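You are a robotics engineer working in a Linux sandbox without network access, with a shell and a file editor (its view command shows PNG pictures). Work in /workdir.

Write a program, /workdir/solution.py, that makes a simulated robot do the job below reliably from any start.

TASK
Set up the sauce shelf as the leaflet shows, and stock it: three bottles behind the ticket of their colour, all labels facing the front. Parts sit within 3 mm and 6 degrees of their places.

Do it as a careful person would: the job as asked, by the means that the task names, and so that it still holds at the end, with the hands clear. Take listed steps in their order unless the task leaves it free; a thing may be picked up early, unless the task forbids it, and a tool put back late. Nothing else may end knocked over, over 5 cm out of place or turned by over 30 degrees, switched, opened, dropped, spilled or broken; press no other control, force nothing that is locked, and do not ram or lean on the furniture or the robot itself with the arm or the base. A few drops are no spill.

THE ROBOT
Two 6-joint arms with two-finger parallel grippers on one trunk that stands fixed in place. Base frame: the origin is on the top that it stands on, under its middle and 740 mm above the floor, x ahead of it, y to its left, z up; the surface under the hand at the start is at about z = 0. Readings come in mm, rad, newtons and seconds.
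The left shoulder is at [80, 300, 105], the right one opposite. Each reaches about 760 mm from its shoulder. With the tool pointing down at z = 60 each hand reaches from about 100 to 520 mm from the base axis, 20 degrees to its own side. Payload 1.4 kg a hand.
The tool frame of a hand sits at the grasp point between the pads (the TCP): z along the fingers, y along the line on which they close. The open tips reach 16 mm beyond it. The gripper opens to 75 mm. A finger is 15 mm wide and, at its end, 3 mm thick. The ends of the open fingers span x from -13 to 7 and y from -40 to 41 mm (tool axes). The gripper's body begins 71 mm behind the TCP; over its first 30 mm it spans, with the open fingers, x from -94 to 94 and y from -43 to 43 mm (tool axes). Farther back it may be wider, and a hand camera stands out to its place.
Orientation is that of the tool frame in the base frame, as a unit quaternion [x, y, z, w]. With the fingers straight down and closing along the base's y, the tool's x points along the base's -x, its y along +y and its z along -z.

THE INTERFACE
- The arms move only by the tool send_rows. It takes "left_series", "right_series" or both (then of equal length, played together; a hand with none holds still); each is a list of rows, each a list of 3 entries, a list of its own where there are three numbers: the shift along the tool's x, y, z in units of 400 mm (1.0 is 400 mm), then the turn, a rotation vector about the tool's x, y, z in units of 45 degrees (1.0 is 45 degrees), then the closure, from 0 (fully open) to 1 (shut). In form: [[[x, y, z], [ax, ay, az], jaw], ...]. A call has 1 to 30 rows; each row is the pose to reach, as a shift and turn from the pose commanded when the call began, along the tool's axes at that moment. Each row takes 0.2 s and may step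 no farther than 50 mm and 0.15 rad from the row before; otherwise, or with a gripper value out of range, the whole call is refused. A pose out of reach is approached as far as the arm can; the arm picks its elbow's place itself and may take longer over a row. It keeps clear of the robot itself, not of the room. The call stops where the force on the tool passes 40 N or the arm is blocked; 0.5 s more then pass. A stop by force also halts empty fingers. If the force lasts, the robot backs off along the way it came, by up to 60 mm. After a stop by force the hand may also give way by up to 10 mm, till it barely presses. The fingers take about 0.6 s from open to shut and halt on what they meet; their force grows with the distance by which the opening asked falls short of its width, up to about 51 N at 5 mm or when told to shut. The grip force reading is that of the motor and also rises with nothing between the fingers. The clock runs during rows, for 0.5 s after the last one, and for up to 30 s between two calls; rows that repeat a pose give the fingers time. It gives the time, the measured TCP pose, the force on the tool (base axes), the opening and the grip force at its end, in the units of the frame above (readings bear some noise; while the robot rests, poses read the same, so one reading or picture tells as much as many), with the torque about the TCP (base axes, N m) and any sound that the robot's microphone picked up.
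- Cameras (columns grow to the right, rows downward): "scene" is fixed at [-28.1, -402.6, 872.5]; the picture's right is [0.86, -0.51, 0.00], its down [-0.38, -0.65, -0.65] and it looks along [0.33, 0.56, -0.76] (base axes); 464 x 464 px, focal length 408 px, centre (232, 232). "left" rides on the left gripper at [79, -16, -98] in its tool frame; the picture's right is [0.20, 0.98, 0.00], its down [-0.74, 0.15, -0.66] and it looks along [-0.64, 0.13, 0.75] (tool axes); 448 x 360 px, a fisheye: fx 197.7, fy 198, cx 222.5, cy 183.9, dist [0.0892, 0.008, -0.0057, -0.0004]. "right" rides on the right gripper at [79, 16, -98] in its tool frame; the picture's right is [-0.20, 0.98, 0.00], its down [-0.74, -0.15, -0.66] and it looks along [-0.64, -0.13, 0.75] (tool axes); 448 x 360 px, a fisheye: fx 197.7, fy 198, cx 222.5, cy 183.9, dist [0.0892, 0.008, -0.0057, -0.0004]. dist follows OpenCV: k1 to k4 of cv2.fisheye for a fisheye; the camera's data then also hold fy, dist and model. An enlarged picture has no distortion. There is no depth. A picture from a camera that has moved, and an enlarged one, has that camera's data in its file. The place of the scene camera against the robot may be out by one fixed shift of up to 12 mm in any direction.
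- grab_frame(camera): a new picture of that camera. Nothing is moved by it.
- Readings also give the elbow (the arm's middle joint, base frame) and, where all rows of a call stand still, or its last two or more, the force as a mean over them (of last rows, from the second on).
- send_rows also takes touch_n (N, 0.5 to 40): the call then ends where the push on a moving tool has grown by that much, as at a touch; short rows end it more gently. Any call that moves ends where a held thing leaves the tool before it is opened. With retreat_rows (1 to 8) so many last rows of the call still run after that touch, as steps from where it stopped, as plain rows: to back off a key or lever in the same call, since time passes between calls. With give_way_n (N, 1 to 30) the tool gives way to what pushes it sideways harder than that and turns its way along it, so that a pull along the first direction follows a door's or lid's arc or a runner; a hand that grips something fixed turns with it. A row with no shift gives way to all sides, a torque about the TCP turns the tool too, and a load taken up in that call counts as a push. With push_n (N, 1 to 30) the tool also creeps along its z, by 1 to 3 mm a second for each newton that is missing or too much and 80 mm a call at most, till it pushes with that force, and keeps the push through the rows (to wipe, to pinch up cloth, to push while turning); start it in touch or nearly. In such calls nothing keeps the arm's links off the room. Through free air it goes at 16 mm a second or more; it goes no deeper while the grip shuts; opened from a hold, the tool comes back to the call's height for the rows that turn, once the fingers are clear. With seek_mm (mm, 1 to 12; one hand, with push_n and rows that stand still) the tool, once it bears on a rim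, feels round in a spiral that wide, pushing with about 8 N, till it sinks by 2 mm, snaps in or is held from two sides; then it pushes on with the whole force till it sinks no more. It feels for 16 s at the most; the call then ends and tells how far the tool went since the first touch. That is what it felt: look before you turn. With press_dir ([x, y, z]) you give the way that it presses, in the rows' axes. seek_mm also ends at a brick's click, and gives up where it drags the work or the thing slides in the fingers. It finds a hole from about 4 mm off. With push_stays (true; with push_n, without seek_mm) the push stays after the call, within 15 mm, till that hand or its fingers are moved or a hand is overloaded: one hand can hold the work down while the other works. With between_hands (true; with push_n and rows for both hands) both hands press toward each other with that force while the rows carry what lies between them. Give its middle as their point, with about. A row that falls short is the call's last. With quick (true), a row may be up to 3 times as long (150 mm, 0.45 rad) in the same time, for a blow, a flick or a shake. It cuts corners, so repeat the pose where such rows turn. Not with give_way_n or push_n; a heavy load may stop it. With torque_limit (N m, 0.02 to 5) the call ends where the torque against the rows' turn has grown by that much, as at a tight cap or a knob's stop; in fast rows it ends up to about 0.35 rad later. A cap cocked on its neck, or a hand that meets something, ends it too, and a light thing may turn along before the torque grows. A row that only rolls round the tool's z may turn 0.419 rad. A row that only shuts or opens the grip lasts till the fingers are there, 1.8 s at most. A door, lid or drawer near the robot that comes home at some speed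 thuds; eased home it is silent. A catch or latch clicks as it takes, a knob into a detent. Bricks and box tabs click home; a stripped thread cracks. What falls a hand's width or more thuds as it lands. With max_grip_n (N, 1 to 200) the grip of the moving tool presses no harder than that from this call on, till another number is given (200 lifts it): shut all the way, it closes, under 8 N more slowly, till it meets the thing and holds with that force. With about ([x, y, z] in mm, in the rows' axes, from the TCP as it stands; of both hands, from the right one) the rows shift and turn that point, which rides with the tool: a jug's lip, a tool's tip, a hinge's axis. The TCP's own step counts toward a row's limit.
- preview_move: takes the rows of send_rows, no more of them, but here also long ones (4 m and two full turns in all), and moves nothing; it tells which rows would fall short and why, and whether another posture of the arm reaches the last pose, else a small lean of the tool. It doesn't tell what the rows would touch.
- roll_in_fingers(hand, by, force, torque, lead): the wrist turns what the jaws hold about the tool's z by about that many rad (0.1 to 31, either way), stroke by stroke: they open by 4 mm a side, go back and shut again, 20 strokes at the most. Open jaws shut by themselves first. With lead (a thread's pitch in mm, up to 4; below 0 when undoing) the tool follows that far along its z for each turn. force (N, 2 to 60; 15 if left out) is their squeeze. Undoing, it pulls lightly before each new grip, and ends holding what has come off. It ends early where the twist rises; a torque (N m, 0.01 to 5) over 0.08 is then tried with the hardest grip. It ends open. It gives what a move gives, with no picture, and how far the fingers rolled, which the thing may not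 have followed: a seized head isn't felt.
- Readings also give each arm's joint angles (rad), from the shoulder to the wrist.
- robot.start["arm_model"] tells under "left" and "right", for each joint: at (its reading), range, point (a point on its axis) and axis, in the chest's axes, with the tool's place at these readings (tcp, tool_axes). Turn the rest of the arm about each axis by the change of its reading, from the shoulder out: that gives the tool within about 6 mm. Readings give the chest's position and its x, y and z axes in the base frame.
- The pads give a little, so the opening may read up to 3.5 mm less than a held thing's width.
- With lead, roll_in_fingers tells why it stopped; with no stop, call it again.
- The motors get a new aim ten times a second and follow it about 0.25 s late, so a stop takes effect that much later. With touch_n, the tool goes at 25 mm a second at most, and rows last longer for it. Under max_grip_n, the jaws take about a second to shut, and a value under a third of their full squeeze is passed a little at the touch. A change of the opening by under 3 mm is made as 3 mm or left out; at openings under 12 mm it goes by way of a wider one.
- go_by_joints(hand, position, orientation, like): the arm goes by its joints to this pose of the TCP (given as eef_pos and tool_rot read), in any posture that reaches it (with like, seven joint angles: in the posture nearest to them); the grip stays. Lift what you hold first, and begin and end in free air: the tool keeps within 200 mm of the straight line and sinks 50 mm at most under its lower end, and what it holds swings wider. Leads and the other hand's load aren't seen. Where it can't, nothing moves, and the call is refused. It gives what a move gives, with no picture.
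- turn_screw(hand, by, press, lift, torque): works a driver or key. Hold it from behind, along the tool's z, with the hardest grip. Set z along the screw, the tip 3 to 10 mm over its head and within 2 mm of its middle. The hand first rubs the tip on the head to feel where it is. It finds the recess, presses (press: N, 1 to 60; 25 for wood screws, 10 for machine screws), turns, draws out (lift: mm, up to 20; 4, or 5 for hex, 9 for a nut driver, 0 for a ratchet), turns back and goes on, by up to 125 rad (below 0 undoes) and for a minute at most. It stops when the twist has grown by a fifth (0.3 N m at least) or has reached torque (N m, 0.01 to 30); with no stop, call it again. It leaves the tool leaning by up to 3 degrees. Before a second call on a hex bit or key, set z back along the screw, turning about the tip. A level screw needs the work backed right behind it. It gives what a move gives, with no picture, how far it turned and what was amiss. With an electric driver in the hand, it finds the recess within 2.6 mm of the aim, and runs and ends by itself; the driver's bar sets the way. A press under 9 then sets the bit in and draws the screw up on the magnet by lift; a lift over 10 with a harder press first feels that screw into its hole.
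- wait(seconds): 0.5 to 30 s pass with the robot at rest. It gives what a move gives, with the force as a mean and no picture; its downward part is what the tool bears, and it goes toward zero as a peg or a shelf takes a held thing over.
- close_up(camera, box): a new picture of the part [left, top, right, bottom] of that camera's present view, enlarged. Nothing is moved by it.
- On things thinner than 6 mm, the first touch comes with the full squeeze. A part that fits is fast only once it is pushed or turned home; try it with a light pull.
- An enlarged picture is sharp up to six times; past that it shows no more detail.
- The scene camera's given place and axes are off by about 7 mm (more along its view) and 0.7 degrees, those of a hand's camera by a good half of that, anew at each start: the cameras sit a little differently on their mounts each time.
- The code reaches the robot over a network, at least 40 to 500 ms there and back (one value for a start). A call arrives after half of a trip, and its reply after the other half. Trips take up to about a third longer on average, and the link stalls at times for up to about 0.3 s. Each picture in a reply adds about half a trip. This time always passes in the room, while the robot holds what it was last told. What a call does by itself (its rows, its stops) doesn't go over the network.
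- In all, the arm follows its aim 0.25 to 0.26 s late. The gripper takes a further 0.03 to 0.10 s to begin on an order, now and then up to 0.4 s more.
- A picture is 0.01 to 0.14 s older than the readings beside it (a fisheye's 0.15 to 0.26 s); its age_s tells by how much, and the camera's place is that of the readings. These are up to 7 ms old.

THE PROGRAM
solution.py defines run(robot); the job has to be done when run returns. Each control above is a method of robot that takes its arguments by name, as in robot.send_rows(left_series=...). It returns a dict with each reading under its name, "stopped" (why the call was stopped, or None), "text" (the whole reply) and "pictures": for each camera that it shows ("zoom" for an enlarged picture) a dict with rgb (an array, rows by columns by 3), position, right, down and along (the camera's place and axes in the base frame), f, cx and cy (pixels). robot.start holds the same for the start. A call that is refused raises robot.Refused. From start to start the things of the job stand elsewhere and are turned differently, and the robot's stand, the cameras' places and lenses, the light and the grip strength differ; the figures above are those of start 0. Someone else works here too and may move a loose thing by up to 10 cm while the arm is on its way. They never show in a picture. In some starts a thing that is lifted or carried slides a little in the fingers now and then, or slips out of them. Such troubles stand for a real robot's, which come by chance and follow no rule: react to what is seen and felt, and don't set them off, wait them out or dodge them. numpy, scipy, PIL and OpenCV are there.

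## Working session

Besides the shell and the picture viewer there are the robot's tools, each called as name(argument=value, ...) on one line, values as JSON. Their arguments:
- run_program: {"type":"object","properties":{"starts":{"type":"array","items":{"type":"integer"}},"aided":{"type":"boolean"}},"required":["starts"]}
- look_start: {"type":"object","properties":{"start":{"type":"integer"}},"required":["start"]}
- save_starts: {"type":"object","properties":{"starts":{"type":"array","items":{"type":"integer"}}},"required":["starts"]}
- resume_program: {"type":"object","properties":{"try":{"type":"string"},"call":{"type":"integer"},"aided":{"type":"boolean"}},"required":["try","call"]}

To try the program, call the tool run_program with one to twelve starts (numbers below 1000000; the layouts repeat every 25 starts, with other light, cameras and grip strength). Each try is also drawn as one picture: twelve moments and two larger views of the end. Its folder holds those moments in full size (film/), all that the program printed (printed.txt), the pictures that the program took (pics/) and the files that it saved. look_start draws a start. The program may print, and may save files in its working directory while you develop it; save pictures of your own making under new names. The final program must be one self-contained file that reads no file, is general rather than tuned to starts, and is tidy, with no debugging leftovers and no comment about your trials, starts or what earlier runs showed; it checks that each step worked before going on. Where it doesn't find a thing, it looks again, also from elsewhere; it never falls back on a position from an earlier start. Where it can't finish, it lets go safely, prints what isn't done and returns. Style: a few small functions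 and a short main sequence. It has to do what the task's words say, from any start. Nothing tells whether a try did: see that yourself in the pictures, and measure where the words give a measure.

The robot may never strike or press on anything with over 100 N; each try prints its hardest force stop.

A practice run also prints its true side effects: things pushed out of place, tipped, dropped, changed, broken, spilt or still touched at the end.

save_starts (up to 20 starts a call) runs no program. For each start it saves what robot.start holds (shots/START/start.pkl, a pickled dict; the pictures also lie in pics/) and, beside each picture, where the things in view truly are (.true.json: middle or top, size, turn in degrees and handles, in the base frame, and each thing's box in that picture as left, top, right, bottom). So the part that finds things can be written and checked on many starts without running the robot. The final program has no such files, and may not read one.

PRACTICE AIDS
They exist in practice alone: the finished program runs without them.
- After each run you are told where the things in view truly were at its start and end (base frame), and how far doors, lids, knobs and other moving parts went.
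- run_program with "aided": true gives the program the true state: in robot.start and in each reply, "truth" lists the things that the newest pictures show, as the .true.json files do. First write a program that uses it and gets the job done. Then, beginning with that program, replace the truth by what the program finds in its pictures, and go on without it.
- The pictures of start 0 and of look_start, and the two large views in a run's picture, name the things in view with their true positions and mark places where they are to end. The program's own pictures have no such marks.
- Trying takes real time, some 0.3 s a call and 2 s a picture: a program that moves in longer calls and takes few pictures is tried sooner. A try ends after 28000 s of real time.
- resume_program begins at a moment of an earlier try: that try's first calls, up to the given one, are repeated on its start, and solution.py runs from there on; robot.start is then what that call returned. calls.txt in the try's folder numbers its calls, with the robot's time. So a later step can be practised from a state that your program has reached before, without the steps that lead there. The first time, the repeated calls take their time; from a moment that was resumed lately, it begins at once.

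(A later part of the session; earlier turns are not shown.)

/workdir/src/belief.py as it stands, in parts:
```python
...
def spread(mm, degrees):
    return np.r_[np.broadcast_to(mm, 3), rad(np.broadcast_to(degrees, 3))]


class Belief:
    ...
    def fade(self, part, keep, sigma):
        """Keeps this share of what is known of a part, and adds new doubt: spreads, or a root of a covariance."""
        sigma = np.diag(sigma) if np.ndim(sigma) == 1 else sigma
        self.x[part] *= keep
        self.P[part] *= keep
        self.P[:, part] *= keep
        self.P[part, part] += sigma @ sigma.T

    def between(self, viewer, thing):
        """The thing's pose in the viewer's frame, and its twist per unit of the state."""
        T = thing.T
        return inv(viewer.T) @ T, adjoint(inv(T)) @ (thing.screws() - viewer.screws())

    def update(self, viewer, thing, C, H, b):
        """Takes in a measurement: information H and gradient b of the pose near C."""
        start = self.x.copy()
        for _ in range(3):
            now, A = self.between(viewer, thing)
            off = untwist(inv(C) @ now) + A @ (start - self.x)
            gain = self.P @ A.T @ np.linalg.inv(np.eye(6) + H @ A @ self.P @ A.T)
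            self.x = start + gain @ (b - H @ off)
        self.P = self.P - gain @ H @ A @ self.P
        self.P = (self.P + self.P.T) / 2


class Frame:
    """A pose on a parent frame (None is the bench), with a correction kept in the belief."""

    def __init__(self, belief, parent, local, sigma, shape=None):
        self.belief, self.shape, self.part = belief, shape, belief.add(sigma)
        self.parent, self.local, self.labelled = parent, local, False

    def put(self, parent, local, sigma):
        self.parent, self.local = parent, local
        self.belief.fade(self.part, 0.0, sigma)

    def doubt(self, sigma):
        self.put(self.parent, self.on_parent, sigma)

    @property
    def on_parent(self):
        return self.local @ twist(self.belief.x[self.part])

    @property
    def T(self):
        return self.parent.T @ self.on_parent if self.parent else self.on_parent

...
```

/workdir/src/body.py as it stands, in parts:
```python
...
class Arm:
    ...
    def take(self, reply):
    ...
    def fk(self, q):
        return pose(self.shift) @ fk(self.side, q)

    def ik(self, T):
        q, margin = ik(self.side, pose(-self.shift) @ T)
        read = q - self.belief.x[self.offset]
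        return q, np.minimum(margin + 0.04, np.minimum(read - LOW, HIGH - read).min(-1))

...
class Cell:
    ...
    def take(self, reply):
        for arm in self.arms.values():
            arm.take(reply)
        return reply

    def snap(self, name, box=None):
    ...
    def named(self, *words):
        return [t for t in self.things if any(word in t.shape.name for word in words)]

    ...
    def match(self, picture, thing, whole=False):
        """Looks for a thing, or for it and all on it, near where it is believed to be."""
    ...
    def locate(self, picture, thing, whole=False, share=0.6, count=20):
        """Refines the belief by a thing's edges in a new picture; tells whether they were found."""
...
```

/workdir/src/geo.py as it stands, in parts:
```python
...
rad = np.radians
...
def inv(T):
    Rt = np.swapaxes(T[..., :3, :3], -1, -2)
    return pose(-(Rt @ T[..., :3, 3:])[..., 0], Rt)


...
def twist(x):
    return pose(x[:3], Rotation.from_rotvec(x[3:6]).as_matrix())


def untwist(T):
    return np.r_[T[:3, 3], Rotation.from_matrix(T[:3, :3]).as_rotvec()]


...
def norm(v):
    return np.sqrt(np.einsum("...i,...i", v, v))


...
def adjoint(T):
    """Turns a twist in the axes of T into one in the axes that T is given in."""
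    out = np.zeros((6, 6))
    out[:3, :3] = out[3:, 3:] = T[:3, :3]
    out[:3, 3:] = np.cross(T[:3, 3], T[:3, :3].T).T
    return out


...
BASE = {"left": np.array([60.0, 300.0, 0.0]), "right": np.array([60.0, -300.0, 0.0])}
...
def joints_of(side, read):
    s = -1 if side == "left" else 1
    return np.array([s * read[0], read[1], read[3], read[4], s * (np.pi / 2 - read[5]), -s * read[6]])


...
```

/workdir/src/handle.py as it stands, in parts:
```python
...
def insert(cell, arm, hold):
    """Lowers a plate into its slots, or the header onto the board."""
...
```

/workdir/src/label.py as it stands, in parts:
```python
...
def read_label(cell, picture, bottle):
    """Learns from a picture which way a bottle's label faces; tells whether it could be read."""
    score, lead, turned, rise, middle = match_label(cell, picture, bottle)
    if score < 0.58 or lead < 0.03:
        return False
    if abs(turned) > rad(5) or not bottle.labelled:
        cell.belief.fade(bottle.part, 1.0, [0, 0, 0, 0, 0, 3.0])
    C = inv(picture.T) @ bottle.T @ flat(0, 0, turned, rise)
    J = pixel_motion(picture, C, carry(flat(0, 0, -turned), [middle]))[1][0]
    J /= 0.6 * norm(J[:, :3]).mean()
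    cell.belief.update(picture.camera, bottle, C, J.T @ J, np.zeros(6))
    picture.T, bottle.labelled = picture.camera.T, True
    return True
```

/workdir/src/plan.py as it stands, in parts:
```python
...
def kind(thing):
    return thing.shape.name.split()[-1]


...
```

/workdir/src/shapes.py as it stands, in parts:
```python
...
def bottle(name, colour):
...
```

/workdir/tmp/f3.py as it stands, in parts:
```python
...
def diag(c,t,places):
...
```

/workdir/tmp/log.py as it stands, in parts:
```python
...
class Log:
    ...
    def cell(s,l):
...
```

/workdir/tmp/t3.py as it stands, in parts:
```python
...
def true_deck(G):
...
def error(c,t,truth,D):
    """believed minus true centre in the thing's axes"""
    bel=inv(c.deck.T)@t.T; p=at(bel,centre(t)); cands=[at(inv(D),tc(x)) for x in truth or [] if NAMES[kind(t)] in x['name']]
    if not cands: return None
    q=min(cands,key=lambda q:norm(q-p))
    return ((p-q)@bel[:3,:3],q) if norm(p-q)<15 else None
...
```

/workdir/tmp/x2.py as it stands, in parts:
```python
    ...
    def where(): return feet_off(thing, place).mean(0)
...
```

```bash
cd /workdir && ls tmp runs | tr '\n' ' ' && echo && cat tmp/x1.py; echo ------; cat tmp/x2.py; echo -----; cat tmp/log.py; cat tmp/t3.py
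```

```text
runs: 002_start1 004_start10 005_start0 006_start0 006_start25 006_start50 007_start0 008_start0 009_start0 009_start1 010_start1 010_start13 010_start50 010_start9 011_start11 011_start12 011_start15 011_start20 011_start22 011_start3 011_start7 011_start9 012_start1 012_start13 012_start9 013_start1 013_start9 014_start18 014_start2 015_start2 016_start14 016_start18 016_start19 016_start22 016_start3 016_start4 016_start7 016_start8 017_start0 017_start1 017_start14 017_start22 017_start23 017_start5 017_start6 017_start7 018_start0 018_start22 018_start3 018_start4 019_start0 019_start18 019_start22 019_start3 019_start4 019_start7 020_start0 020_start1 020_start18 020_start3 020_start4 020_start9 021_start4 022_start4  tmp: _resume.py a.png all.txt b.png c1.py c2.py c3.py c4.py c5.py cal.pkl cal1.py cal2.py d1.py d2.py d3.py deck0.py dev.py dim0.py f1.py f10.py f2.py f3.py f4.py f5.py f6.py f7.py f8.py f9.py fric.py g1.py h1.py h2.py h3.py kin0.py label.pkl log.py m1.py meas.pkl mont.py o1.txt o2.txt only.py p1.py p2.py p3.py p4.py p5.py p6.py p7.py p8.py p9.py plan0.py q1.py q2.py r1.py r2.py recorder.py resume.py s1.py s2.py s3.py s5.py s6.py s7.py s8.py sheet.py sheet0.png sheet1.png sheet2.png t1.py t2.py t3.py t4.py t5.py tpl.pkl unw.pkl v1.py v2.py v3.py w1.py world.py x1.py x2.py 
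def run(robot):
    cell = _restore(robot); arm = cell.arms["left"]; thing = arm.held
    place = Place(cell.deck, flat(-64, TICKET_Y, 0, DECK_TOP)); depth = 12
    way = way_of(thing, [(0, 62, 0), (0, 16, 0), (0, 0, 0)])
    def where(): return feet_off(thing, place).mean(0).round(1).tolist()
    def true():
        cell.snap("left", [100, 100, 176, 176])
        return [t["centre"] for t in cell.robot.last["truth"] if "ticket" in t["name"] and t["centre"][1] > 220]
    def seek(h, mm):
        d = (arm.T[:3, :3].T @ -UP).tolist()
        r = cell.take(cell.robot.send_rows(left_series=[[[0, 0, 0], [0, 0, 0], 1]] * 3, push_n=8, seek_mm=mm, press_dir=d))
        say(r["stopped"], [l for l in r["text"].split("\n") if "felt" in l or "since" in l or "seek" in l or "sank" in l][:3], where())
        if not _SEEN: _SEEN.append(say(r["text"]))
        jump(cell, arm, arm.read)
    def sweeps(h, _):
        for dx, dy in ((0, 2.5), (0, -2.5), (3, -2.5), (3, 2.5), (-3, 2.5), (-3, -2.5), (-6, -2.5), (-6, 2.5), (6, 2.5), (6, -2.5)):
            nudge(cell, arm, pose(pose_of(place)[:3, :3] @ [dx, dy, 0]) @ tool_for(arm, h, depth - 5), 2.0)
            say("   sweep", dx, dy, where())
            if where()[2] < 5.5: break
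    def wig(h, size):
        nudge(cell, arm, tool_for(arm, h, depth - 5)); wiggle(cell, arm, pose_of(place), size)
    for dx, dy in ((-2, -1), (4.5, 3), (1, -2), (-3, 3.5), (5.5, 0)):
        h = Hold(1, arm, None, Place(cell.deck, place.local @ pose((dx, dy, 0))), None, way)
        for name, method, size in (("seek", seek, 6), ("sweeps", sweeps, 0), ("wiggle", wig, 10.0)):
            settle(cell, arm, tool_for(arm, h, depth + 3), tries=2)
            for height in (0.5, -2): nudge(cell, arm, tool_for(arm, h, depth + height), 3.0)
            say("TRY", name, dx, dy, where(), true())
            try: method(h, size)
            except Setback as e: say(e)
            say("RESULT", name, where(), true())
            glide(cell, arm, pose((0, 0, 20 - where()[2])) @ arm.T, mm=7.0)
_SEEN = []
run = _wrap(run)
------
def run(robot):
    cell = _restore(robot); arm = cell.arms["left"]; thing = arm.held
    place = Place(cell.deck, flat(-64, TICKET_Y, 0, DECK_TOP)); depth = 12
    way = way_of(thing, [(0, 62, 0), (0, 16, 0), (0, 0, 0)])
    h = Hold(1, arm, None, place, None, way)
    def where(): return feet_off(thing, place).mean(0)
    glide(cell, arm, tool_for(arm, h, 30))
    def C(z, dx=0, dy=0): return commands_for(arm, arm.ik(pose(pose_of(place)[:3, :3] @ [dx, dy, 0]) @ tool_for(arm, h, z))[0])
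    up = C(38) - C(30); say("up", up * 1000); s = np.sign(up)
    for name, extra, lift, n in (("vertical", 0, 14, 3), ("diag.02", 0.02, 10, 3), ("diag.03", 0.03, 10, 3), ("diag.03 slow", 0.03, 10, 7)):
        out = []
        for dx, dy in [(0, 0)] * 4 + [(0, 0.5), (0, 1), (0, 1.5), (0, 0), (0, -1), (1, 0), (2, 0), (0, 0)]:
            a, b, c = C(30 + lift, dx, dy), C(30, dx, dy), C(25, dx, dy)
            top = b + s * np.maximum(abs(a - b), extra)
            play(cell, arm, [a, top, top, *np.linspace(top, b, n + 1)[1:], b, (b + c) / 2, c])
            out.append(np.r_[where() - [dx, dy, 0], (arm.q - arm.ik(pose(pose_of(place)[:3, :3] @ [dx, dy, 0]) @ tool_for(arm, h, 25))[0]) * 1000])
        say(name, "\n", np.array(out).round(1), "\n sd", np.std(out, 0))
run = _wrap(run)
-----
import pickle,sys,json,time,glob,os
sys.path[:0]=['/workdir/tmp','/workdir/src']
from dev import overlay,truth,xyy,true_frames,Image,mont
import importlib
for _m in 'survey plan handle job'.split():
    if os.path.exists(f'/workdir/src/{_m}.py'): globals().update({k:v for k,v in vars(importlib.import_module(_m)).items() if not k.startswith('__')})
SHAPES={s.name:s for s in [DECK,RACK,HOLDER,DIVIDER,FENCE,BOARD,HEADER,ANY_TICKET,*TICKETS.values(),*BOTTLES.values()]}
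SHAPES['ticket holder']=HOLDER
class Log:
    def __init__(s,run):
        run=run if '/' in run else glob.glob(f'/workdir/runs/{run}')[0]; s.run=run; s.L=[]; s.number=int(run.split('start')[-1].split('_')[0])
        with open(run+'/log.pkl','rb') as f:
            try:
                while True: s.L.append(pickle.load(f))
            except (EOFError,pickle.UnpicklingError): pass
        s.start=s.L[0]['reply']; s.snaps=[l for l in s.L if l['kind']=='snap']; s.calls={l['call']:l for l in s.L if l['kind']=='call'}
    def grab_frame(s,camera,**k): return {'pictures':{camera:s.now['data'],'zoom':s.now['data']}}
    close_up=grab_frame
    def cell(s,l):
        c=Cell(s); S=l['state']; c.belief.x,c.belief.P=S['x'].copy(),S['P'].copy(); c.bounds=dict(S['bounds'])
        for d in S['things']:
            f=Frame.__new__(Frame); f.belief,f.shape,f.part,f.local=c.belief,SHAPES[d['name']],d['part'],d['local']; vars(f).update(d['extra']); c.things.append(f)
        for f,d in zip(c.things,S['things']): f.parent=None if d['parent'] is None else c.arms[d['parent']] if isinstance(d['parent'],str) else c.things[d['parent']]
        for k,d in S['cams'].items(): c.cameras[k].white=d['white']; c.cameras[k].local=d['local']; vars(c.cameras[k]).update(d['extra'])
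        for k,d in S['arms'].items(): a=c.arms[k]; vars(a).update(d); a.held=None if d['held'] is None else c.things[d['held']]
        for n,sh in(('deck',DECK),('rack',RACK),('holder',HOLDER)): setattr(c,n,next((t for t in c.things if t.shape is sh),None))
        return c
    def at(s,l):
        if isinstance(l,int): l=min(s.snaps,key=lambda x:abs(x['call']-l))
        s.now=l; c=s.cell(l); return c,c.snap(l['cam'],l['box'])
    def end(s): return s.cell([l for l in s.L if 'state' in l][-1])
def show(run,calls,out='/workdir/tmp/a.png',cols=4,size=448,lines=True):
    G=Log(run); ims=[]
    for l in G.snaps:
        if calls[0]<=l['call']<=calls[1] if isinstance(calls,tuple) else l['call'] in calls:
            c,p=G.at(l); ims.append((l['call'],overlay(c,p,k=max(1,size//440),mask=False) if lines else p.rgb))
    mont(ims[:cols*4],out,cols=cols,size=size)
if __name__=='__main__':
    a=sys.argv[2]; calls=tuple(map(int,a.split('-'))) if '-' in a else list(map(int,a.split(',')))
    show(sys.argv[1],calls,cols=int(sys.argv[3]) if len(sys.argv)>3 else 4,size=int(sys.argv[4]) if len(sys.argv)>4 else 448,lines=len(sys.argv)<=5)
"""believed-vs-true error of held things in the deck frame, as recorded: python tmp/t3.py RUN [name]"""
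import sys; sys.path.insert(0,'/workdir/tmp')
from log import *
NAMES={'divider':'lane divider','board':'back board','header':'header sign','fence':'front fence','ticket':'price ticket','bottle':'sauce bottle'}
def centre(t):
    B=t.shape.boxes; lo,hi=(B[:,:3]-B[:,3:6]).min(0),(B[:,:3]+B[:,3:6]).max(0); return (lo+hi)/2
def tc(x): return np.array(x.get('centre',x.get('middle')),float)
def true_deck(G):
    l=[l for l in G.snaps if l['truth']]; last={}
    d=next(x for s in l for x in s['truth'] if x['name']=='shelf deck'); T=flat(*tc(d)[:2],rad(d['yaw']))
    P,Q=[tc(d)[:2]],[(0,0)]
    slots=[('lane divider',53,(x,DIVIDER_Y)) for x in DIVIDER_X]+[('back board',99,(0,BOARD_Y)),('front fence',50,(0,FENCE_Y))]+[('price ticket',47,(x,TICKET_Y)) for x in LANES.values()]
    for n,z,q in slots:
        c=[tc(x)[:2] for s in l for x in s['truth'] if x['name']==n and abs(tc(x)[2]-z)<.6 and norm(tc(x)[:2]-at(T,(*q,0))[:2])<5]
        if c: P.append(np.mean(c,0)); Q.append(q)
    P,Q=np.array(P),np.array(Q,float)
    if len(P)>2:
        a,b=P-P.mean(0),Q-Q.mean(0); yaw=np.arctan2((b[:,0]*a[:,1]-b[:,1]*a[:,0]).sum(),(a*b).sum()); T=flat(0,0,yaw); T[:2,3]=P.mean(0)-T[:2,:2]@Q.mean(0)
    return T
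def error(c,t,truth,D):
    """believed minus true centre in the thing's axes"""
    bel=inv(c.deck.T)@t.T; p=at(bel,centre(t)); cands=[at(inv(D),tc(x)) for x in truth or [] if NAMES[kind(t)] in x['name']]
    if not cands: return None
    q=min(cands,key=lambda q:norm(q-p))
    return ((p-q)@bel[:3,:3],q) if norm(p-q)<15 else None
if __name__=='__main__':
    G=Log(sys.argv[1]); D=true_deck(G); S=[l for l in G.L if 'state' in l]
    for l,n in zip(S,S[1:]):
        if l['kind']=='mark': print('--',l['call'])
        if l['kind']!='snap': continue
        c=G.cell(n)
        for a,d in l['state']['arms'].items():
            if d['held'] is not None and n['state']['arms'][a]['held']==d['held']:
                t=c.things[d['held']]
                if len(sys.argv)>2 and sys.argv[2] not in t.shape.name: continue
                e=error(c,t,l['truth'],D)
                if e: print(l['call'],a[0],t.shape.name,[b for b in l['by'] if b not in('zoom','glance')][-1],'err',e[0].round(1),'true',e[1].round(1),'inhand',(c.belief.x[t.part]*[1,1,1,57,57,57]).round(1))
```

```bash
cd /workdir && ls runs/02*; cat runs/022*/say.txt | head -80; cat tmp/t4.py; cat tmp/t1.py
```

```text
runs/020_start0:
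calls.txt
film
film.png
log.pkl
pics
printed.txt
say.txt
solution.py

runs/020_start1:
calls.txt
film
film.png
log.pkl
pics
printed.txt
say.txt
solution.py

runs/020_start18:
calls.txt
film
film.png
log.pkl
pics
printed.txt
say.txt
solution.py

runs/020_start3:
calls.txt
film
film.png
log.pkl
pics
printed.txt
say.txt
solution.py

runs/020_start4:
calls.txt
film
film.png
log.pkl
pics
printed.txt
say.txt
solution.py

runs/020_start9:
calls.txt
film
film.png
log.pkl
pics
printed.txt
say.txt
solution.py

runs/021_start4:
calls.txt
film
film.png
log.pkl
pics
printed.txt
say.txt
solution.py

runs/022_start4:
calls.txt
film
film.png
log.pkl
pics
printed.txt
say.txt
solution.py
[557 770s c3] up [  0.    -1.61 -30.67  32.29   0.     0.  ]
[569 800s c3] vertical 
 [[ -1.4   0.4  25.9   6.5   2.9  -5.5   7.1   0.5  -4.8]
 [ -1.1   0.9  26.4   6.5   2.9  -7.4   7.1   0.5  -4.8]
 [ -1.5   1.2  26.4   8.5   2.9  -7.4   7.1   0.5  -6.8]
 [ -1.4   0.6  26.7   6.5   0.9  -7.4   9.1   0.5  -6.8]
 [ -1.7   0.3  26.7   7.2  -0.9  -6.2   9.5   0.6  -5.5]
 [ -1.7   0.2  27.    6.9  -2.7  -6.    9.9   0.7  -6.2]
 [ -0.6   0.6  28.5   2.6  -4.5 -10.7  12.3   0.8  -4.9]
 [ -1.7   0.1  26.2   6.5   1.   -5.4   9.1   0.4  -6.8]
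 [ -0.9   0.7  26.9   5.1   3.6  -9.9  10.2   0.2  -7.4]
 [ -1.5   1.2  28.1   8.9  -1.9 -11.2  12.3   0.1  -9.2]
 [ -1.9   0.3  26.9   8.3  -3.8  -4.9   9.6  -0.3 -10.6]
 [ -0.5   1.2  28.1   4.5  -0.  -12.4  11.1   0.4  -3.8]] 
 sd [0.42 0.38 0.79 1.69 2.7  2.44 1.75 0.29 1.87]
[581 831s c3] diag.02 
 [[ -1.1   0.5  27.2   6.5  -2.   -7.4   9.   -0.6  -4.7]
 [ -1.2   0.7  27.5   6.6  -4.   -7.4   9.    0.4  -3.7]
 [ -0.9   0.4  27.4   4.6  -9.   -3.4   6.    0.4  -3.7]
 [ -1.6   0.5  27.6   8.6   0.  -10.4  13.   -0.6  -6.7]
 [ -1.1   1.2  28.5   8.3  -3.8 -11.2  11.5  -0.5  -5.4]
 [ -0.6   0.6  28.3   4.   -7.6  -8.    9.9  -0.4  -6.1]
 [ -0.9  -0.5  27.    2.7  -9.4  -1.7   7.3  -0.3  -4.8]
 [ -1.4   1.4  28.8   9.6  -4.  -12.4  13.   -0.7  -8.7]
 [ -1.4   1.   28.2  11.2  -7.3  -7.9  10.2  -2.9  -9.3]
 [ -0.9   1.   27.8   7.   -5.9  -7.2   8.3  -1.1  -9.1]
 [ -0.7   0.2  26.9   4.4  -9.8  -0.9   4.5  -1.5  -8.5]
 [ -0.    0.4  28.3   1.6  -3.9 -10.4  11.   -0.7  -3.6]] 
 sd [0.4  0.47 0.59 2.76 2.98 3.53 2.5  0.82 2.1 ]
[593 861s c3] diag.03 
 [[ -1.7   0.2  27.6   8.6   0.1 -10.4  14.   -0.7  -4.6]
 [ -0.5   0.7  28.2   6.6  -3.9 -10.4  11.   -2.7  -4.6]
 [ -0.    0.9  27.9   2.6  -5.9  -7.4   7.   -0.8  -4.6]
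 [ -0.8   1.   28.1   8.6  -5.9  -8.4   9.   -2.8  -6.6]
 [ -0.9   0.9  28.1   8.4   1.3 -13.2  13.4  -2.7  -7.3]
 [ -1.6   0.8  27.6   9.1  -0.5 -10.   11.8  -0.6  -7. ]
 [ -1.2   0.1  27.6   7.8  -2.4  -8.7  12.2  -2.5  -5.7]
 [ -0.9   0.9  28.1   8.7   0.1 -12.4  13.   -2.8  -8.6]
 [ -1.5   0.   28.3   9.3  -5.3  -9.9  15.2  -3.   -9.2]
 [ -0.7   1.3  27.9   9.1  -0.8 -11.1  10.3  -3.2  -9. ]
 [ -1.6   0.7  28.4  11.4  -5.7  -9.9  13.5  -3.6 -12.4]
 [ -0.6   1.5  28.8   6.7   0.1 -15.4  14.   -0.8  -8.6]] 
 sd [0.5  0.44 0.36 2.03 2.65 2.11 2.26 1.06 2.24]
[605 901s c4] diag.03 slow 
 [[ -1.    1.6  28.    8.7  -6.9  -7.4   7.   -0.8  -8.6]
 [ -0.7   1.3  27.5   6.7  -3.9  -7.4   7.   -0.8  -8.6]
 [ -0.3   1.3  28.    4.7  -6.9  -7.4   7.   -0.8  -9.6]
 [ -0.3   0.6  28.    4.7  -6.9  -7.4   9.   -2.8  -9.6]
 [ -0.3   0.8  27.9   5.4  -3.7  -9.2   9.4  -2.7  -8.2]
 [ -0.5  -0.   28.1   4.1  -9.5  -5.9   9.8  -2.6  -6.9]
 [ -0.8   0.9  28.4   7.8  -7.3  -8.7  10.2  -2.5  -7.6]
 [ -0.4   0.1  27.    4.7  -6.9  -3.4   6.   -2.9  -6.5]
 [ -0.5   1.1  28.3   7.3  -5.2  -9.9  10.2  -3.1  -9.2]
 [ -0.6   1.5  27.5   9.1  -5.8  -6.1   5.3  -3.3 -11. ]
 [ -0.7   1.2  27.9   8.5  -5.7  -7.8   8.5  -3.6 -12.3]
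 [ -0.3   0.3  27.3   4.7  -5.8  -5.4   7.   -2.9  -4.5]] 
 sd [0.23 0.51 0.4  1.77 1.51 1.69 1.62 0.95 1.97]
[605 901s c4] END deck [351.7 198.4   0. ] -80.3
[605 901s c4] END rack [334.1 483.8   0.3] 6.1
[605 901s c4] END holder [126.1  29.8   0.9] -96.5
[605 901s c4] END divider [343.  294.3  36. ] 9.7
[605 901s c4] END divider [353.7 231.4  34.8] 9.5
[605 901s c4] END divider [364.5 168.1  36. ] 9.7
[605 901s c4] END divider [375.2 105.   35.4] 9.6
[605 901s c4] END fence [280.2 186.4  35.7] -80.2
[605 901s c4] END header [439.8 212.2 172. ] -80.2
[605 901s c4] END board [439.2 213.2  35.5] -80.4
[605 901s c4] END yellow ticket [260.4 182.8  36.7] -80.5
[605 901s c4] END black ticket [271.4 119.4  36.9] -80.3
[605 901s c4] END green ticket [250.2 246.3  63.3] -80.3
[605 901s c4] END green bottle [382.3   8.5   0.1] -0.1
[605 901s c4] END green bottle [ 559.2 -129.7   -0.7] -59.0
[605 901s c4] END green bottle [299.1 -73.2   0.7] -55.0
[605 901s c4] END yellow bottle [467.9  17.    0.1] 0.0
[605 901s c4] END yellow bottle [380.8 -73.1   0.3] 0.2
[605 901s c4] END yellow bottle [ 296.1 -171.    -0.3] -120.2
[605 901s c4] END black bottle [540.5  28.1   0.4] 3.9
[605 901s c4] END black bottle [ 458.6 -174.    -0.7] -0.1
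[605 901s c4] END black bottle [299.6  21.6  -0.6] -38.9
"""sequential replay of the estimator while a thing is carried"""
import sys; sys.path.insert(0,'/workdir/tmp')
from t3 import *
def replay(G,whole,slide,deck_in_zoom=True):
    D=true_deck(G); c=None; out=[]
    for l in G.L:
        if l['kind']=='call' and c and l['name'] in('send_rows','go_by_joints'): c.take(l['reply'])
        if l['kind']!='snap': continue
        held=[(a,d['held']) for a,d in l['state']['arms'].items() if d['held'] is not None]
        if not held or 'pick_up' in l['by']: c=None; continue
        G.now=l; first=c is None
        if first:
            c=G.cell(l); t=c.things[held[-1][1]]; arm=t.parent
            if not slide:
                s=about_hand(arm,MAY_SLIDE); c.belief.P[t.part,t.part]-=s@s.T
        p=c.snap(l['cam'],l['box'])
        if 'bring_over' in l['by']:
            if 'glance' in l['by']: c.locate(p,t,count=14)
            else: c.locate(p,c.named('board')[0] if kind(t)=='header' else c.deck,whole=True)
        else:
            par=c.named('board')[0] if kind(t)=='header' else c.deck
            ok=deck_in_zoom and c.locate(p,par,whole=whole and par is c.deck,count=14); ok2=c.locate(p,t,count=14)
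        e=error(c,t,l['truth'],D)
        if e and 'look_at_feet' in l['by']: out.append((kind(t),l['call'],e[0]))
    return out
if __name__=='__main__':
    Gs=[Log(r) for r in sys.argv[1:]]
    for opts in ((False,True),(True,True)):
        R=sum((replay(G,*opts) for G in Gs),[]); print(opts)
        for k in 'divider board header fence ticket bottle'.split():
            E=np.array([e for n,_,e in R if n==k])
            if len(E): print('  ',k,len(E),'mean',E.mean(0).round(1),'rms',np.sqrt((E**2).mean(0)).round(1),'max',abs(E).max(0).round(1))
import sys; sys.path.insert(0,'tmp')
from log import *
run,name,a,b=sys.argv[1],sys.argv[2].split(','),int(sys.argv[3]),int(sys.argv[4])
G=Log(run); last=None
for l in G.snaps:
    if a<=l['call']<=b and l['truth']:
        th=l['truth']['things'] if isinstance(l['truth'],dict) else l['truth']
        s=[(t['name'][:10],t['centre'],t['yaw'],t.get('size')) for t in th if any(n in t['name'] for n in name)]
        if s!=last: print(l['call'],*s)
        last=s
```

```bash
cd /workdir && cat > tmp/u1.py <<'EOF'
"""friction lag per joint vs last direction"""
import sys; sys.path.insert(0,'/workdir/tmp')
from log import *
np.set_printoptions(precision=1,suppress=True,linewidth=200)
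for r in sys.argv[1:]:
    G=Log(r); cmd={s:joints_of(s,G.start[s+'_joint angles']) for s in BASE}; D={s:[] for s in BASE}; held={s:None for s in BASE}
    for l in G.L:
        if 'state' in l:
            for s in BASE: cmd[s]=l['state']['arms'][s]['command']
        if l['kind']!='call': continue
        if l['name']=='go_by_joints':
            a=l['args']; cmd[a['hand']]=joints_of(a['hand'],a['like'])
        if l['name']=='send_rows':
            (k,rows),=[(k,v) for k,v in l['args'].items() if 'series' in k]; s=k[:-7]
            T=fk(s,cmd[s]); Q=np.array([cmd[s]]+[ik(s,T@twist(np.r_[np.array(a)*400,np.array(b)*rad(45)]))[0] for a,b,_ in rows])
            cmd[s]=Q[-1]; q=joints_of(s,l['reply'][s+'_joint angles'])
            if len(rows)>4 and len(rows)<22 and not l['reply']['stopped'] and l['reply'][s+'_finger_gap']>13 and abs(l['reply'][s+'_finger_gap']-37)>2:
                d=Q[-1]-Q[max(0,len(Q)-6)]; mono=(np.diff(Q[-6:],axis=0)*np.sign(d)>=-1e-6).all(0)
                D[s].append((np.where((abs(d)>.025)&mono,np.sign(d),0),(q-Q[-1])*1000,Q[-1]))
    for s in BASE:
        S,R,Q=(np.array(x) for x in zip(*D[s])); out=[]
        for j in range(6):
            m=S[:,j]!=0; A=np.c_[-S[m,j],np.ones(m.sum())]
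            if m.sum()<5: out.append([np.nan]*3); continue
            x=np.linalg.lstsq(A,R[m,j],rcond=None)[0]; out.append([*x,np.std(R[m,j]-A@x)])
        out=np.array(out); print(r,s[0],len(S),'fric',out[:,0],'bias',out[:,1],'sd',out[:,2])
EOF
python tmp/u1.py 020_start0 020_start1 020_start3 020_start4 020_start9 020_start18
```

```text
020_start0 l 27 fric [ 4.6 11.6 10.  13.   8.7  9.4] bias [ 0.5 -1.5  3.6 -0.1  0.7 -1.9] sd [3.2 4.4 3.7 3.7 2.2 3.8]
020_start0 r 20 fric [ 4.2  9.5  7.5 12.3 11.6  6.3] bias [-1.   2.4 -1.7  2.2 -0.7  0.9] sd [2.2 5.  4.9 3.9 2.6 1.9]
020_start1 l 51 fric [ 4.5  9.2 10.8 10.2  9.2  7.3] bias [-1.4 -2.1  2.9  0.3  0.6  1.8] sd [3.2 5.7 5.9 5.2 3.2 3.3]
020_start1 r 50 fric [ 5.8 12.5  6.9 11.3 12.5  8.9] bias [ 0.8  3.3 -2.5  4.2 -1.  -1.9] sd [ 4.3  6.9  6.7 11.6  2.7  4. ]
020_start3 l 34 fric [ 2.9  9.3  9.9 11.6  9.6  7.1] bias [-0.7  0.   0.9  0.9  2.   1.9] sd [ 5.   4.   3.4  3.5  6.8 10.1]
020_start3 r 22 fric [ 3.3 12.1 11.3 10.2  8.7  6.6] bias [ 1.2 -1.1  2.9 -0.2 -0.5 -0.8] sd [1.4 3.5 3.8 3.8 3.1 2.8]
020_start4 l 45 fric [ 2.4  8.8 11.3 11.8  7.5  6.5] bias [ 0.8 -1.2  3.6 -2.4 -0.6 -0.5] sd [3.8 4.8 5.2 4.9 2.4 5. ]
020_start4 r 18 fric [ 5.1 10.6  8.1 10.7 11.3  6.9] bias [-0.2  1.2  0.6 -0.9 -0.7 -0.7] sd [4.6 3.1 4.4 4.3 2.8 3.9]
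020_start9 l 33 fric [ 4.9  9.3 12.4  8.4  8.5  8.1] bias [ 0.3  0.6  3.9  1.2 -0.7 -1.2] sd [4.8 4.  5.9 5.6 2.  4.6]
020_start9 r 36 fric [ 3.6 12.3 10.4  9.1  9.4  6.6] bias [ 0.1 -1.   3.2  0.9  0.4 -1.2] sd [3.4 4.9 5.8 4.1 2.5 3.3]
020_start18 l 40 fric [5.1 9.4 7.6 9.2 8.4 5.1] bias [-1.1 -0.4  1.5 -0.3  0.8  1.4] sd [4.2 5.1 5.5 4.6 3.4 4.5]
020_start18 r 20 fric [ 3.6 11.1  8.8  9.4  8.8  6.7] bias [-0.3  0.4  0.8  3.  -0.7  1. ] sd [2.4 4.9 4.1 5.7 1.4 3.7]
```

```bash
cd /workdir && cat > tmp/u2.py <<'EOF'
"""replay with in-hand pose from belief at grasp and thinner edges"""
import sys; sys.path.insert(0,'/workdir/tmp')
from t3 import *
import sight
def onto(self,parent):
    local,A=self.belief.between(parent,self); M=np.eye(len(self.belief.x)); M[self.part]=A
    self.parent,self.local=parent,local; self.belief.P=M@self.belief.P@M.T; self.belief.x[self.part]=0
def replay(G,mode):
    D=true_deck(G); c=None; out=[]; t=None; L=G.L
    for i,l in enumerate(L):
        if l['kind']=='call' and c and l['name'] in('send_rows','go_by_joints'):
            c.take(l['reply'])
            if t.parent is not arm and not isinstance(t.parent,Arm):
                rows=l['args'].get(arm.side+'_series')
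                if rows and rows[0][2]==1:
                    nxt=next(x for x in L[i:] if x['kind']=='snap'); h=nxt['state']['arms'][arm.side]['held']
                    if h is None: c=None; continue
                    nom=nxt['state']['things'][h]['local']; tool=inv(nom)
                    if mode=='nominal': t.put(arm,nom,adjoint(tool)*spread((1.5,.6,1.5),(.8,1,.8)))
                    else:
                        onto(t,arm); c.belief.fade(t.part,1.0,adjoint(inv(t.local))*spread((.5,2,.5),(2,.5,2)))
                        x=untwist(t.local@inv(nom)); C=twist(x*[1,0,1,0,1,0])@nom; A=adjoint(C)
                        w=np.array([0,1,0,1,0,1])/spread(.4,.5)**2
                        c.belief.update(arm,t,C,A.T@np.diag(w)@A,np.zeros(6))
                    arm.held=t
                    e=error(c,t,last['truth'],D)
        if l['kind']!='snap': continue
        G.now=l; last=l
        if 'pick_up' in l['by']:
            c=G.cell(l); arm=c.arms[l['cam']]; p=c.snap(l['cam'],l['box'])
            if 'glance' not in l['by'] or any(a.held for a in c.arms.values()): c=None; continue
            nxt=next((x for x in L[i+1:] if x['kind']=='snap'),None); h=nxt and nxt['state']['arms'][arm.side]['held']
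            if h is None: c=None; continue
            t=c.things[h]; c.locate(p,t,count=14); continue
        if not c or not arm.held: continue
        if l['state']['arms'][arm.side]['held'] is None: c=None; continue
        p=c.snap(l['cam'],l['box']); par=c.named('board')[0] if kind(t)=='header' else c.deck
        if 'bring_over' in l['by']:
            if 'glance' in l['by']: c.locate(p,t,count=14)
            else: c.locate(p,par,whole=True)
        else:
            if kind(t)!='ticket': c.locate(p,par,whole=par is c.deck,count=14)
            c.locate(p,t,count=14)
            e=error(c,t,l['truth'],D)
            if e: out.append((kind(t),l['call'],e[0]))
            c=None
    return out
if __name__=='__main__':
    Gs=[Log(r) for r in sys.argv[1:]]
    for mode in ('nominal','belief'):
        R=sum((replay(G,mode) for G in Gs),[]); print(mode)
        for k in 'divider board header fence ticket bottle'.split():
            E=np.array([e for n,_,e in R if n==k])
            if len(E): print('  ',k,len(E),'mean',E.mean(0).round(1),'med',np.median(abs(E),0).round(1),'rms',np.sqrt((E**2).mean(0)).round(1),'max',abs(E).max(0).round(1))
            if k=='ticket': print(E.round(1).tolist())
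EOF
time python tmp/u2.py 020_start0 020_start1 020_start3 020_start4 020_start9 020_start18
```

```text
nominal
   divider 26 mean [ 0.3  0.1 -0.5] med [0.4 0.2 1. ] rms [0.6 0.4 1.5] max [1.8 1.  3.4]
   board 9 mean [-0.4  0.4 -1.2] med [1.2 0.5 2.8] rms [1.6 0.5 3.3] max [3.3 0.8 6.3]
   header 3 mean [-0.7  0.9  0. ] med [0.7 1.1 0.5] rms [1.  1.  0.5] max [1.5 1.1 0.7]
   fence 4 mean [-0.4  0.3 -0.5] med [0.6 0.3 1.7] rms [1.2 0.6 1.8] max [2.2 1.2 2.6]
   ticket 9 mean [ 0.3  1.  -1.6] med [1.2 1.3 1.7] rms [1.2 1.1 2. ] max [1.9 1.7 3.4]
[[1.5, 0.4, -2.6], [0.3, 0.3, -0.6], [0.8, 1.5, -1.4], [1.2, 1.7, -1.9], [-0.6, -0.1, -3.4], [-1.4, 1.4, -2.8], [-1.9, 1.3, -1.2], [1.5, 0.7, -1.7], [1.0, 1.4, 0.7]]
   bottle 8 mean [ 0.1 -1.4  0.9] med [0.4 1.8 0.4] rms [1.1 1.8 3.6] max [2.2 2.9 9.7]
belief
   divider 26 mean [0.1 0.  0.2] med [0.4 0.2 0.6] rms [0.4 0.4 1.3] max [0.8 0.7 4.1]
   board 9 mean [-0.5  0.4 -0.6] med [0.8 0.6 2.7] rms [1.3 0.5 2.4] max [2.7 0.7 3.4]
   header 3 mean [-0.8  0.8  0.4] med [0.7 0.7 0.5] rms [1.  0.9 0.4] max [1.4 1.1 0.5]
   fence 4 mean [-0.4  0.2  0.1] med [0.9 0.2 0.8] rms [1.3 0.5 1.2] max [2.2 0.9 2.2]
   ticket 9 mean [-0.2  0.9 -0.7] med [0.9 0.7 1. ] rms [1.2 1.  1.1] max [1.9 1.6 1.9]
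[[1.0, 0.4, -1.9], [-0.3, 0.2, -0.0], [0.5, 1.5, -0.8], [0.6, 1.6, -1.0], [-1.9, 0.3, -0.1], [-1.7, 0.7, -1.5], [-1.8, 1.2, -1.0], [0.9, 0.5, -0.8], [0.7, 1.4, 1.1]]
   bottle 7 mean [-0.2 -0.5  0. ] med [0.4 0.9 0.4] rms [0.7 1.2 0.5] max [1.3 2.2 0.8]
real	0m27.254s
user	0m47.946s
sys	0m1.434s
```

```bash
cd /workdir && cp -r src old/src_ctx8a && python - <<'EOF'
import re
p='src/belief.py'; s=open(p).read()
s=s.replace('''        self.P = (self.P + self.P.T) / 2

''','''        self.P = (self.P + self.P.T) / 2

    def surprise(self, viewer, thing, C, H, b):
        """How unlikely such a measurement is, as a chi-square."""
        now, A = self.between(viewer, thing)
        pull = b - H @ untwist(inv(C) @ now)
        return pull @ np.linalg.solve(H + H @ A @ self.P @ A.T @ H + 1e-6 * np.eye(6), pull)

    def pin(self, viewer, thing, C, rows):
        """Takes in that the thing is at C as far as these rows, each over its spread, see its twist."""
        self.update(viewer, thing, C, rows.T @ rows, np.zeros(6))

''')
s=s.replace('''    def doubt(self, sigma):
        self.put(self.parent, self.on_parent, sigma)
''','''    def doubt(self, sigma):
        self.belief.fade(self.part, 1.0, sigma)

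    def move_onto(self, parent):
        """Lets it ride on another frame from now on."""
        change = np.eye(len(self.belief.x))
        local, change[self.part] = self.belief.between(parent, self)
        self.parent, self.local = parent, local
        self.belief.x[self.part], self.belief.P = 0, change @ self.belief.P @ change.T
''')
open(p,'w').write(s)
p='src/label.py'; s=open(p).read()
s=s.replace("cell.belief.fade(bottle.part, 1.0, [0, 0, 0, 0, 0, 3.0])","bottle.doubt([0, 0, 0, 0, 0, 3.0])")
s=s.replace('''    J /= 0.6 * norm(J[:, :3]).mean()
    cell.belief.update(picture.camera, bottle, C, J.T @ J, np.zeros(6))
''','''    cell.belief.pin(picture.camera, bottle, C, J / (0.6 * norm(J[:, :3]).mean()))
''')
open(p,'w').write(s)
EOF
cat > tmp/u3.py <<'EOF'
"""statistics for the slide test"""
import sys; sys.path.insert(0,'/workdir/tmp')
from t3 import *
SLID=spread((5,.2,5),(.3,4,.3))
def replay(G):
    D=true_deck(G); c=None; t=None; L=G.L
    for i,l in enumerate(L):
        if l['kind']=='call' and c and l['name'] in('send_rows','go_by_joints'):
            c.take(l['reply'])
            if t.parent is not arm and not isinstance(t.parent,Arm):
                rows=l['args'].get(arm.side+'_series')
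                if rows and rows[0][2]==1:
                    nxt=next(x for x in L[i:] if x['kind']=='snap'); h=nxt['state']['arms'][arm.side]['held']
                    if h is None: c=None; continue
                    nom=nxt['state']['things'][h]['local']
                    t.move_onto(arm); t.doubt(adjoint(inv(t.local))*spread((.5,2,.5),(2,.5,2)))
                    x=untwist(t.local@inv(nom)); C=twist(x*[1,0,1,0,1,0])@nom
                    c.belief.pin(arm,t,C,(adjoint(C)/spread(.4,.5)[:,None])[1::2]); arm.held=t
        if l['kind']!='snap': continue
        G.now=l
        if 'pick_up' in l['by']:
            c=G.cell(l); arm=c.arms[l['cam']]; p=c.snap(l['cam'],l['box'])
            if 'glance' not in l['by'] or any(a.held for a in c.arms.values()): c=None; continue
            nxt=next((x for x in L[i+1:] if x['kind']=='snap'),None); h=nxt and nxt['state']['arms'][arm.side]['held']
            if h is None: c=None; continue
            t=c.things[h]; c.locate(p,t,count=14)
            if kind(t)=='bottle': read_label(c,p,t)
            continue
        if not c or not arm.held: continue
        if l['state']['arms'][arm.side]['held'] is None: c=None; continue
        p=c.snap(l['cam'],l['box']); par=c.named('board')[0] if kind(t)=='header' else c.deck
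        if 'bring_over' in l['by']:
            if 'glance' in l['by']:
                m=c.match(p,t); P=c.belief.P.copy(); e0=error(c,t,l['truth'],D)
                t.doubt(adjoint(inv(t.on_parent))*SLID); w=c.match(p,t); Pw=c.belief.P; c.belief.P=P
                su=[c.belief.surprise(p.camera,t,*k[:3]) if k.count else -1 for k in (m,w)]
                c.belief.P=Pw; T0=t.on_parent
                if w.count: c.belief.update(p.camera,t,*w[:3])
                e=error(c,t,l['truth'],D)
                print(G.number,l['call'],f'{kind(t):8s} share {m.share:.2f} {w.share:.2f} n {m.count} {w.count} surprise {su[0]:.0f} {su[1]:.0f} moved',(untwist(t.on_parent@inv(T0))*[1,1,1,57,57,57])[::2].round(1),'err before',e0 and e0[0].round(1),'after',e and e[0].round(1))
                c=None
            else: c.locate(p,par,whole=True)
for r in sys.argv[1:]: replay(Log(r))
EOF
python tmp/u3.py 020_start0 020_start1 020_start3 020_start4 020_start9 020_start18
```

```text
0 114 divider  share 0.97 0.97 n 48 48 surprise 2 2 moved [ 0.8  0.2 -0.4] err before [0.7 0.4 0.8] after [0.3 0.1 0.3]
0 142 divider  share 1.00 1.00 n 43 43 surprise 1 1 moved [ 0.  -0.   0.1] err before [-0.1  0.1 -0.2] after [-0.2  0.  -0.2]
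0 171 divider  share 1.00 1.00 n 43 43 surprise 1 1 moved [-0.4  0.4  0.1] err before [ 0.2  1.  -0. ] after [ 0.5  0.8 -0.3]
0 203 divider  share 0.99 0.99 n 43 43 surprise 1 1 moved [-0.1  0.8  0.4] err before [-0.1  0.6  0.1] after [-0.1  0.6 -0.7]
0 229 board    share 0.94 0.94 n 89 90 surprise 2 2 moved [-1.6  0.   0.1] err before [-2.1  0.8 -1.2] after [-0.8  0.5 -0.4]
0 267 header   share 0.99 0.96 n 64 64 surprise 4 4 moved [-0.7 -0.1  0.2] err before [ 0.2 -0.3  0.1] after [ 0.6 -0.4  0.5]
1 106 divider  share 1.00 1.00 n 44 45 surprise 1 1 moved [-0.1 -0.5 -0.3] err before [-0.4  0.2  0.7] after [-0.2 -0.1  1.1]
1 142 divider  share 1.00 1.00 n 45 45 surprise 1 1 moved [0.1 0.3 0.2] err before [ 1.1  1.  -0.2] after [ 1.   0.8 -0.5]
1 174 divider  share 1.00 1.00 n 45 45 surprise 1 1 moved [-0.5  0.8  0.2] err before [0.2 0.7 0.2] after [ 0.8  0.5 -0.4]
1 203 divider  share 0.99 0.99 n 45 47 surprise 1 1 moved [-0.2  1.1  0.6] err before [1.1 0.5 0.2] after [ 1.3  0.5 -0.9]
1 260 board    share 1.00 1.00 n 72 71 surprise 1 1 moved [-1.8  0.7  0.2] err before [-2.5  0.8 -1.5] after [-0.9  0.6 -1. ]
1 291 header   share 0.89 0.87 n 41 43 surprise 6 11 moved [ 1.7  2.9 -1.1] err before [-1.7  0.9  2.8] after [ 0.4  0.9 -0.1]
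1 323 fence    share 0.56 0.81 n 64 63 surprise 9 148 moved [ 3.3  0.4 -6.9] err before [1.1 0.6 1.4] after [0.  0.4 0.1]
1 360 ticket   share 1.00 1.00 n 27 27 surprise 2 2 moved [-1.4 -0.6 -0.1] err before [-0.4  1.3 -2.5] after [ 0.9  1.3 -1.6]
1 405 ticket   share 0.95 0.95 n 28 28 surprise 5 5 moved [ 0.   1.7 -3.1] err before [-0.1  0.5  0.9] after [ 1.2  0.3 -0.8]
1 431 ticket   share 1.00 1.00 n 26 26 surprise 1 1 moved [-1.2 -0.3 -0.4] err before None after None
1 476 bottle   share 0.89 0.97 n 27 38 surprise 7 11 moved [-3.   1.  -1.6] err before [-1.9 -1.3 -1.7] after [-1.5  2.9 -0.2]
1 502 bottle   share 0.85 0.89 n 27 39 surprise 1 17 moved [-0.4 -0.5 -2.4] err before [-0.8 -1.3  0.4] after [-1.2  0.8  1. ]
1 532 bottle   share 0.89 0.93 n 28 29 surprise 8 2 moved [-0.4  1.2 -0.6] err before [ 0.  -2.3  0.3] after [-0.  -0.5 -0.2]
1 563 bottle   share 0.93 0.96 n 29 40 surprise 5 14 moved [-2.7 -0.6 -1.7] err before [ 0.3 -3.1 -2. ] after [-0.8 -0.2  0.4]
1 589 bottle   share 0.98 0.98 n 37 37 surprise 5 4 moved [ 0.9 -0.9  0.1] err before None after None
1 614 bottle   share 1.00 0.97 n 36 36 surprise 9 3 moved [0.2 1.1 0.4] err before [-0.  -2.   1.4] after [ 0.2 -1.7  0.4]
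1 644 bottle   share 0.96 0.96 n 39 39 surprise 4 3 moved [-1.5 -1.5  0.2] err before [-1.2 -0.7 -1.6] after [-0.4 -0.9  0.5]
1 671 bottle   share 0.91 0.85 n 40 40 surprise 9 6 moved [-3.   2.7  0.4] err before [ 1.9 -1.3  0.4] after [-1.2  0.8  0.3]
1 697 bottle   share 0.97 0.89 n 38 41 surprise 8 17 moved [-0.6  2.7  2.5] err before [-1.4  0.  -0.2] after [-1.3  0.1 -1.7]
1 720 bottle   share 0.65 0.94 n 26 43 surprise 8 51 moved [ 6.4 10.7  1.9] err before [ 1.6 -2.3 10.6] after [ 0.  -0.7 -1.1]
3 110 divider  share 1.00 1.00 n 47 48 surprise 1 2 moved [0.7 1.8 0.1] err before [-0.   0.5  0.6] after [-0.1  0.1 -1.4]
3 146 divider  share 0.72 1.00 n 44 43 surprise 15 19 moved [ 0.7  6.4 -1.1] err before [-1.4  1.2  5.4] after [-0.5  0.9 -0.9]
3 174 divider  share 0.96 0.97 n 48 48 surprise 1 1 moved [0.5 1.6 0.1] err before [-0.4  1.   0.6] after [-0.3  0.9 -1. ]
3 200 divider  share 0.90 0.99 n 41 41 surprise 12 12 moved [ 0.   5.1 -1. ] err before [-0.6  0.8  3.5] after [ 0.6  0.5 -1.5]
3 228 board    share 0.69 0.72 n 81 81 surprise 11 14 moved [-0.5  0.2  1.7] err before [-0.5  1.6 -1.1] after [-1.5  0.4 -1. ]
3 299 header   share 0.89 0.89 n 78 78 surprise 1 1 moved [-1.2  0.9 -0.1] err before [-1.7  1.7  0.5] after [-0.2  1.8  0.3]
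4 110 divider  share 1.00 1.00 n 43 42 surprise 0 0 moved [ 0.5 -0.7 -0.1] err before [ 0.5 -0.3  0.1] after [-0.1 -0.4  0.7]
4 138 divider  share 1.00 1.00 n 44 44 surprise 0 0 moved [-0.5  0.1 -0. ] err before [-0.2  0.7 -0.2] after [ 0.3  0.6 -0.2]
4 167 divider  share 1.00 1.00 n 44 45 surprise 1 1 moved [-0.1  0.6  0.2] err before [ 0.   0.5 -0.2] after [ 0.1  0.3 -0.8]
4 195 divider  share 1.00 1.00 n 44 45 surprise 1 1 moved [-0.8  1.3  0.3] err before [-0.6  0.7  0.1] after [ 0.2  0.7 -1.1]
4 232 board    share 0.87 0.88 n 57 56 surprise 2 4 moved [-3.  -0.5  0.8] err before [-0.4  0.4 -0.5] after [0.4 0.1 2.1]
4 265 board    share 0.85 0.89 n 57 58 surprise 5 6 moved [-0.6  1.6  1.6] err before [-0.8  0.2  5.5] after [-1.  -0.2  5. ]
4 321 board    share 0.91 0.93 n 56 56 surprise 2 2 moved [-0.6  0.1  0.7] err before [-0.2  0.8  6.4] after [-0.5  0.4  6.8]
4 379 header   share 0.97 0.97 n 41 41 surprise 3 3 moved [-0.7  1.6 -0.3] err before [ 0.7 -0.4  0.6] after [ 2.6 -0.3  0.4]
4 408 fence    share 0.87 0.90 n 65 64 surprise 1 8 moved [-0.8  0.6 -1.6] err before [-0.5  0.1 -0.3] after [ 0.9  0.1 -0.6]
4 439 ticket   share 0.91 0.96 n 34 34 surprise 1 1 moved [-0.3 -0.  -0.3] err before [-0.5  0.6 -0.7] after [-0.2  0.6 -0.7]
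4 477 ticket   share 1.00 1.00 n 30 32 surprise 2 3 moved [ 0.2  2.9 -0.9] err before None after None
4 552 ticket   share 1.00 1.00 n 26 26 surprise 0 0 moved [-0.2  0.1 -0. ] err before [ 0.6  1.4 -0.8] after [ 0.8  1.4 -0.9]
9 103 divider  share 1.00 1.00 n 37 37 surprise 1 1 moved [ 0.6 -0.5  0. ] err before [ 1.  -0.2  1. ] after [0.2 0.2 1.3]
9 132 divider  share 1.00 1.00 n 47 47 surprise 2 2 moved [-1.  -2.3  0.1] err before [ 0.2  0.9 -2.5] after [ 0.4  0.8 -0. ]
9 160 divider  share 1.00 1.00 n 36 37 surprise 1 1 moved [0.7 0.7 0.4] err before [1.3 0.1 0.3] after [ 0.6 -0.  -0.4]
9 189 divider  share 1.00 1.00 n 36 36 surprise 1 1 moved [-0.2  1.1  0.4] err before [ 0.2  0.7 -0.1] after [ 0.4  0.6 -1. ]
9 217 divider  share 0.99 1.00 n 36 37 surprise 1 1 moved [0.4 1.1 0.5] err before [0.2 0.9 0.4] after [-0.2  0.7 -0.6]
9 247 board    share 0.95 0.95 n 48 48 surprise 2 2 moved [0.3 0.1 0.3] err before [-0.   1.4 -0.8] after [-0.5  1.1 -1.1]
9 331 board    share 0.69 0.62 n 83 84 surprise 6 5 moved [-3.   0.6  0.1] err before [ 3.   2.2 -4.6] after [ 0.2  0.8 -3.3]
9 371 header   share 0.98 0.92 n 40 39 surprise 4 4 moved [ 0.8 -1.2  1. ] err before [ 1.7 -1.1 -0.7] after [-0.2 -0.8 -0.8]
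9 405 fence    share 0.75 0.74 n 49 51 surprise 4 4 moved [-0.3  2.5  1.1] err before [-1.4  0.4  0.8] after [-0.6  0.6 -1.5]
9 440 ticket   share 0.85 0.88 n 25 25 surprise 2 1 moved [ 0.  -0.9 -0.5] err before [-1.3  0.8 -1.5] after [-1.2  0.9 -0.6]
9 469 ticket   share 0.87 0.85 n 35 35 surprise 3 3 moved [-0.8  1.3 -0.3] err before None after None
9 527 ticket   share 0.93 0.97 n 48 48 surprise 3 4 moved [ 1.9  0.3 -0.2] err before [-1.5  3.5 -0.4] after [-1.6  1.7 -0.7]
9 576 ticket   share 1.00 1.00 n 24 24 surprise 2 2 moved [-1.6  1.9  0.5] err before [-1.   0.5 -3.1] after [-2.8  0.3 -4.7]
18 106 divider  share 0.92 1.00 n 37 38 surprise 2 2 moved [1.2 1.4 0.5] err before [1.3 0.3 1. ] after [ 0.2 -0.2 -0.7]
18 140 divider  share 1.00 1.00 n 47 47 surprise 2 2 moved [-0.5 -2.1 -0.1] err before [ 0.5  0.  -2.9] after [ 0.3 -0.2 -0.8]
18 169 divider  share 0.96 0.96 n 37 37 surprise 2 2 moved [0.4 1.3 0.8] err before [0.6 0.8 1.1] after [ 0.2  0.5 -0.2]
18 196 divider  share 1.00 1.00 n 37 38 surprise 1 2 moved [-0.4  1.5  0.8] err before [0.2 0.2 0.5] after [ 0.6  0.1 -0.9]
18 236 divider  share 0.99 0.99 n 35 37 surprise 2 2 moved [-0.6  0.6  0.6] err before [-0.2  0.6  0. ] after [ 0.2  0.5 -0.4]
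18 269 board    share 0.92 0.92 n 44 44 surprise 5 4 moved [ 2.1 -0.   0.9] err before [ 2.6  0.8 -2.5] after [ 0.4  0.3 -4.3]
18 320 header   share 0.98 1.00 n 65 65 surprise 7 7 moved [ 1.7  2.9 -0.2] err before [0.5 0.1 4.2] after [0.6 0.  0.8]
18 374 fence    share 0.74 0.73 n 57 56 surprise 1 1 moved [0.7 0.4 0.9] err before [-0.2  0.8  0. ] after [-1.   0.7 -0.6]
18 441 ticket   share 0.94 1.00 n 27 27 surprise 4 4 moved [-3.  -0.1 -0.1] err before [-1.5  1.5 -1.7] after [ 1.4  1.5 -1.1]
18 497 ticket   share 0.93 0.94 n 27 27 surprise 1 2 moved [-1.1  1.5  0.1] err before [0.1 1.1 1.1] after [ 1.4  1.  -0.2]
```

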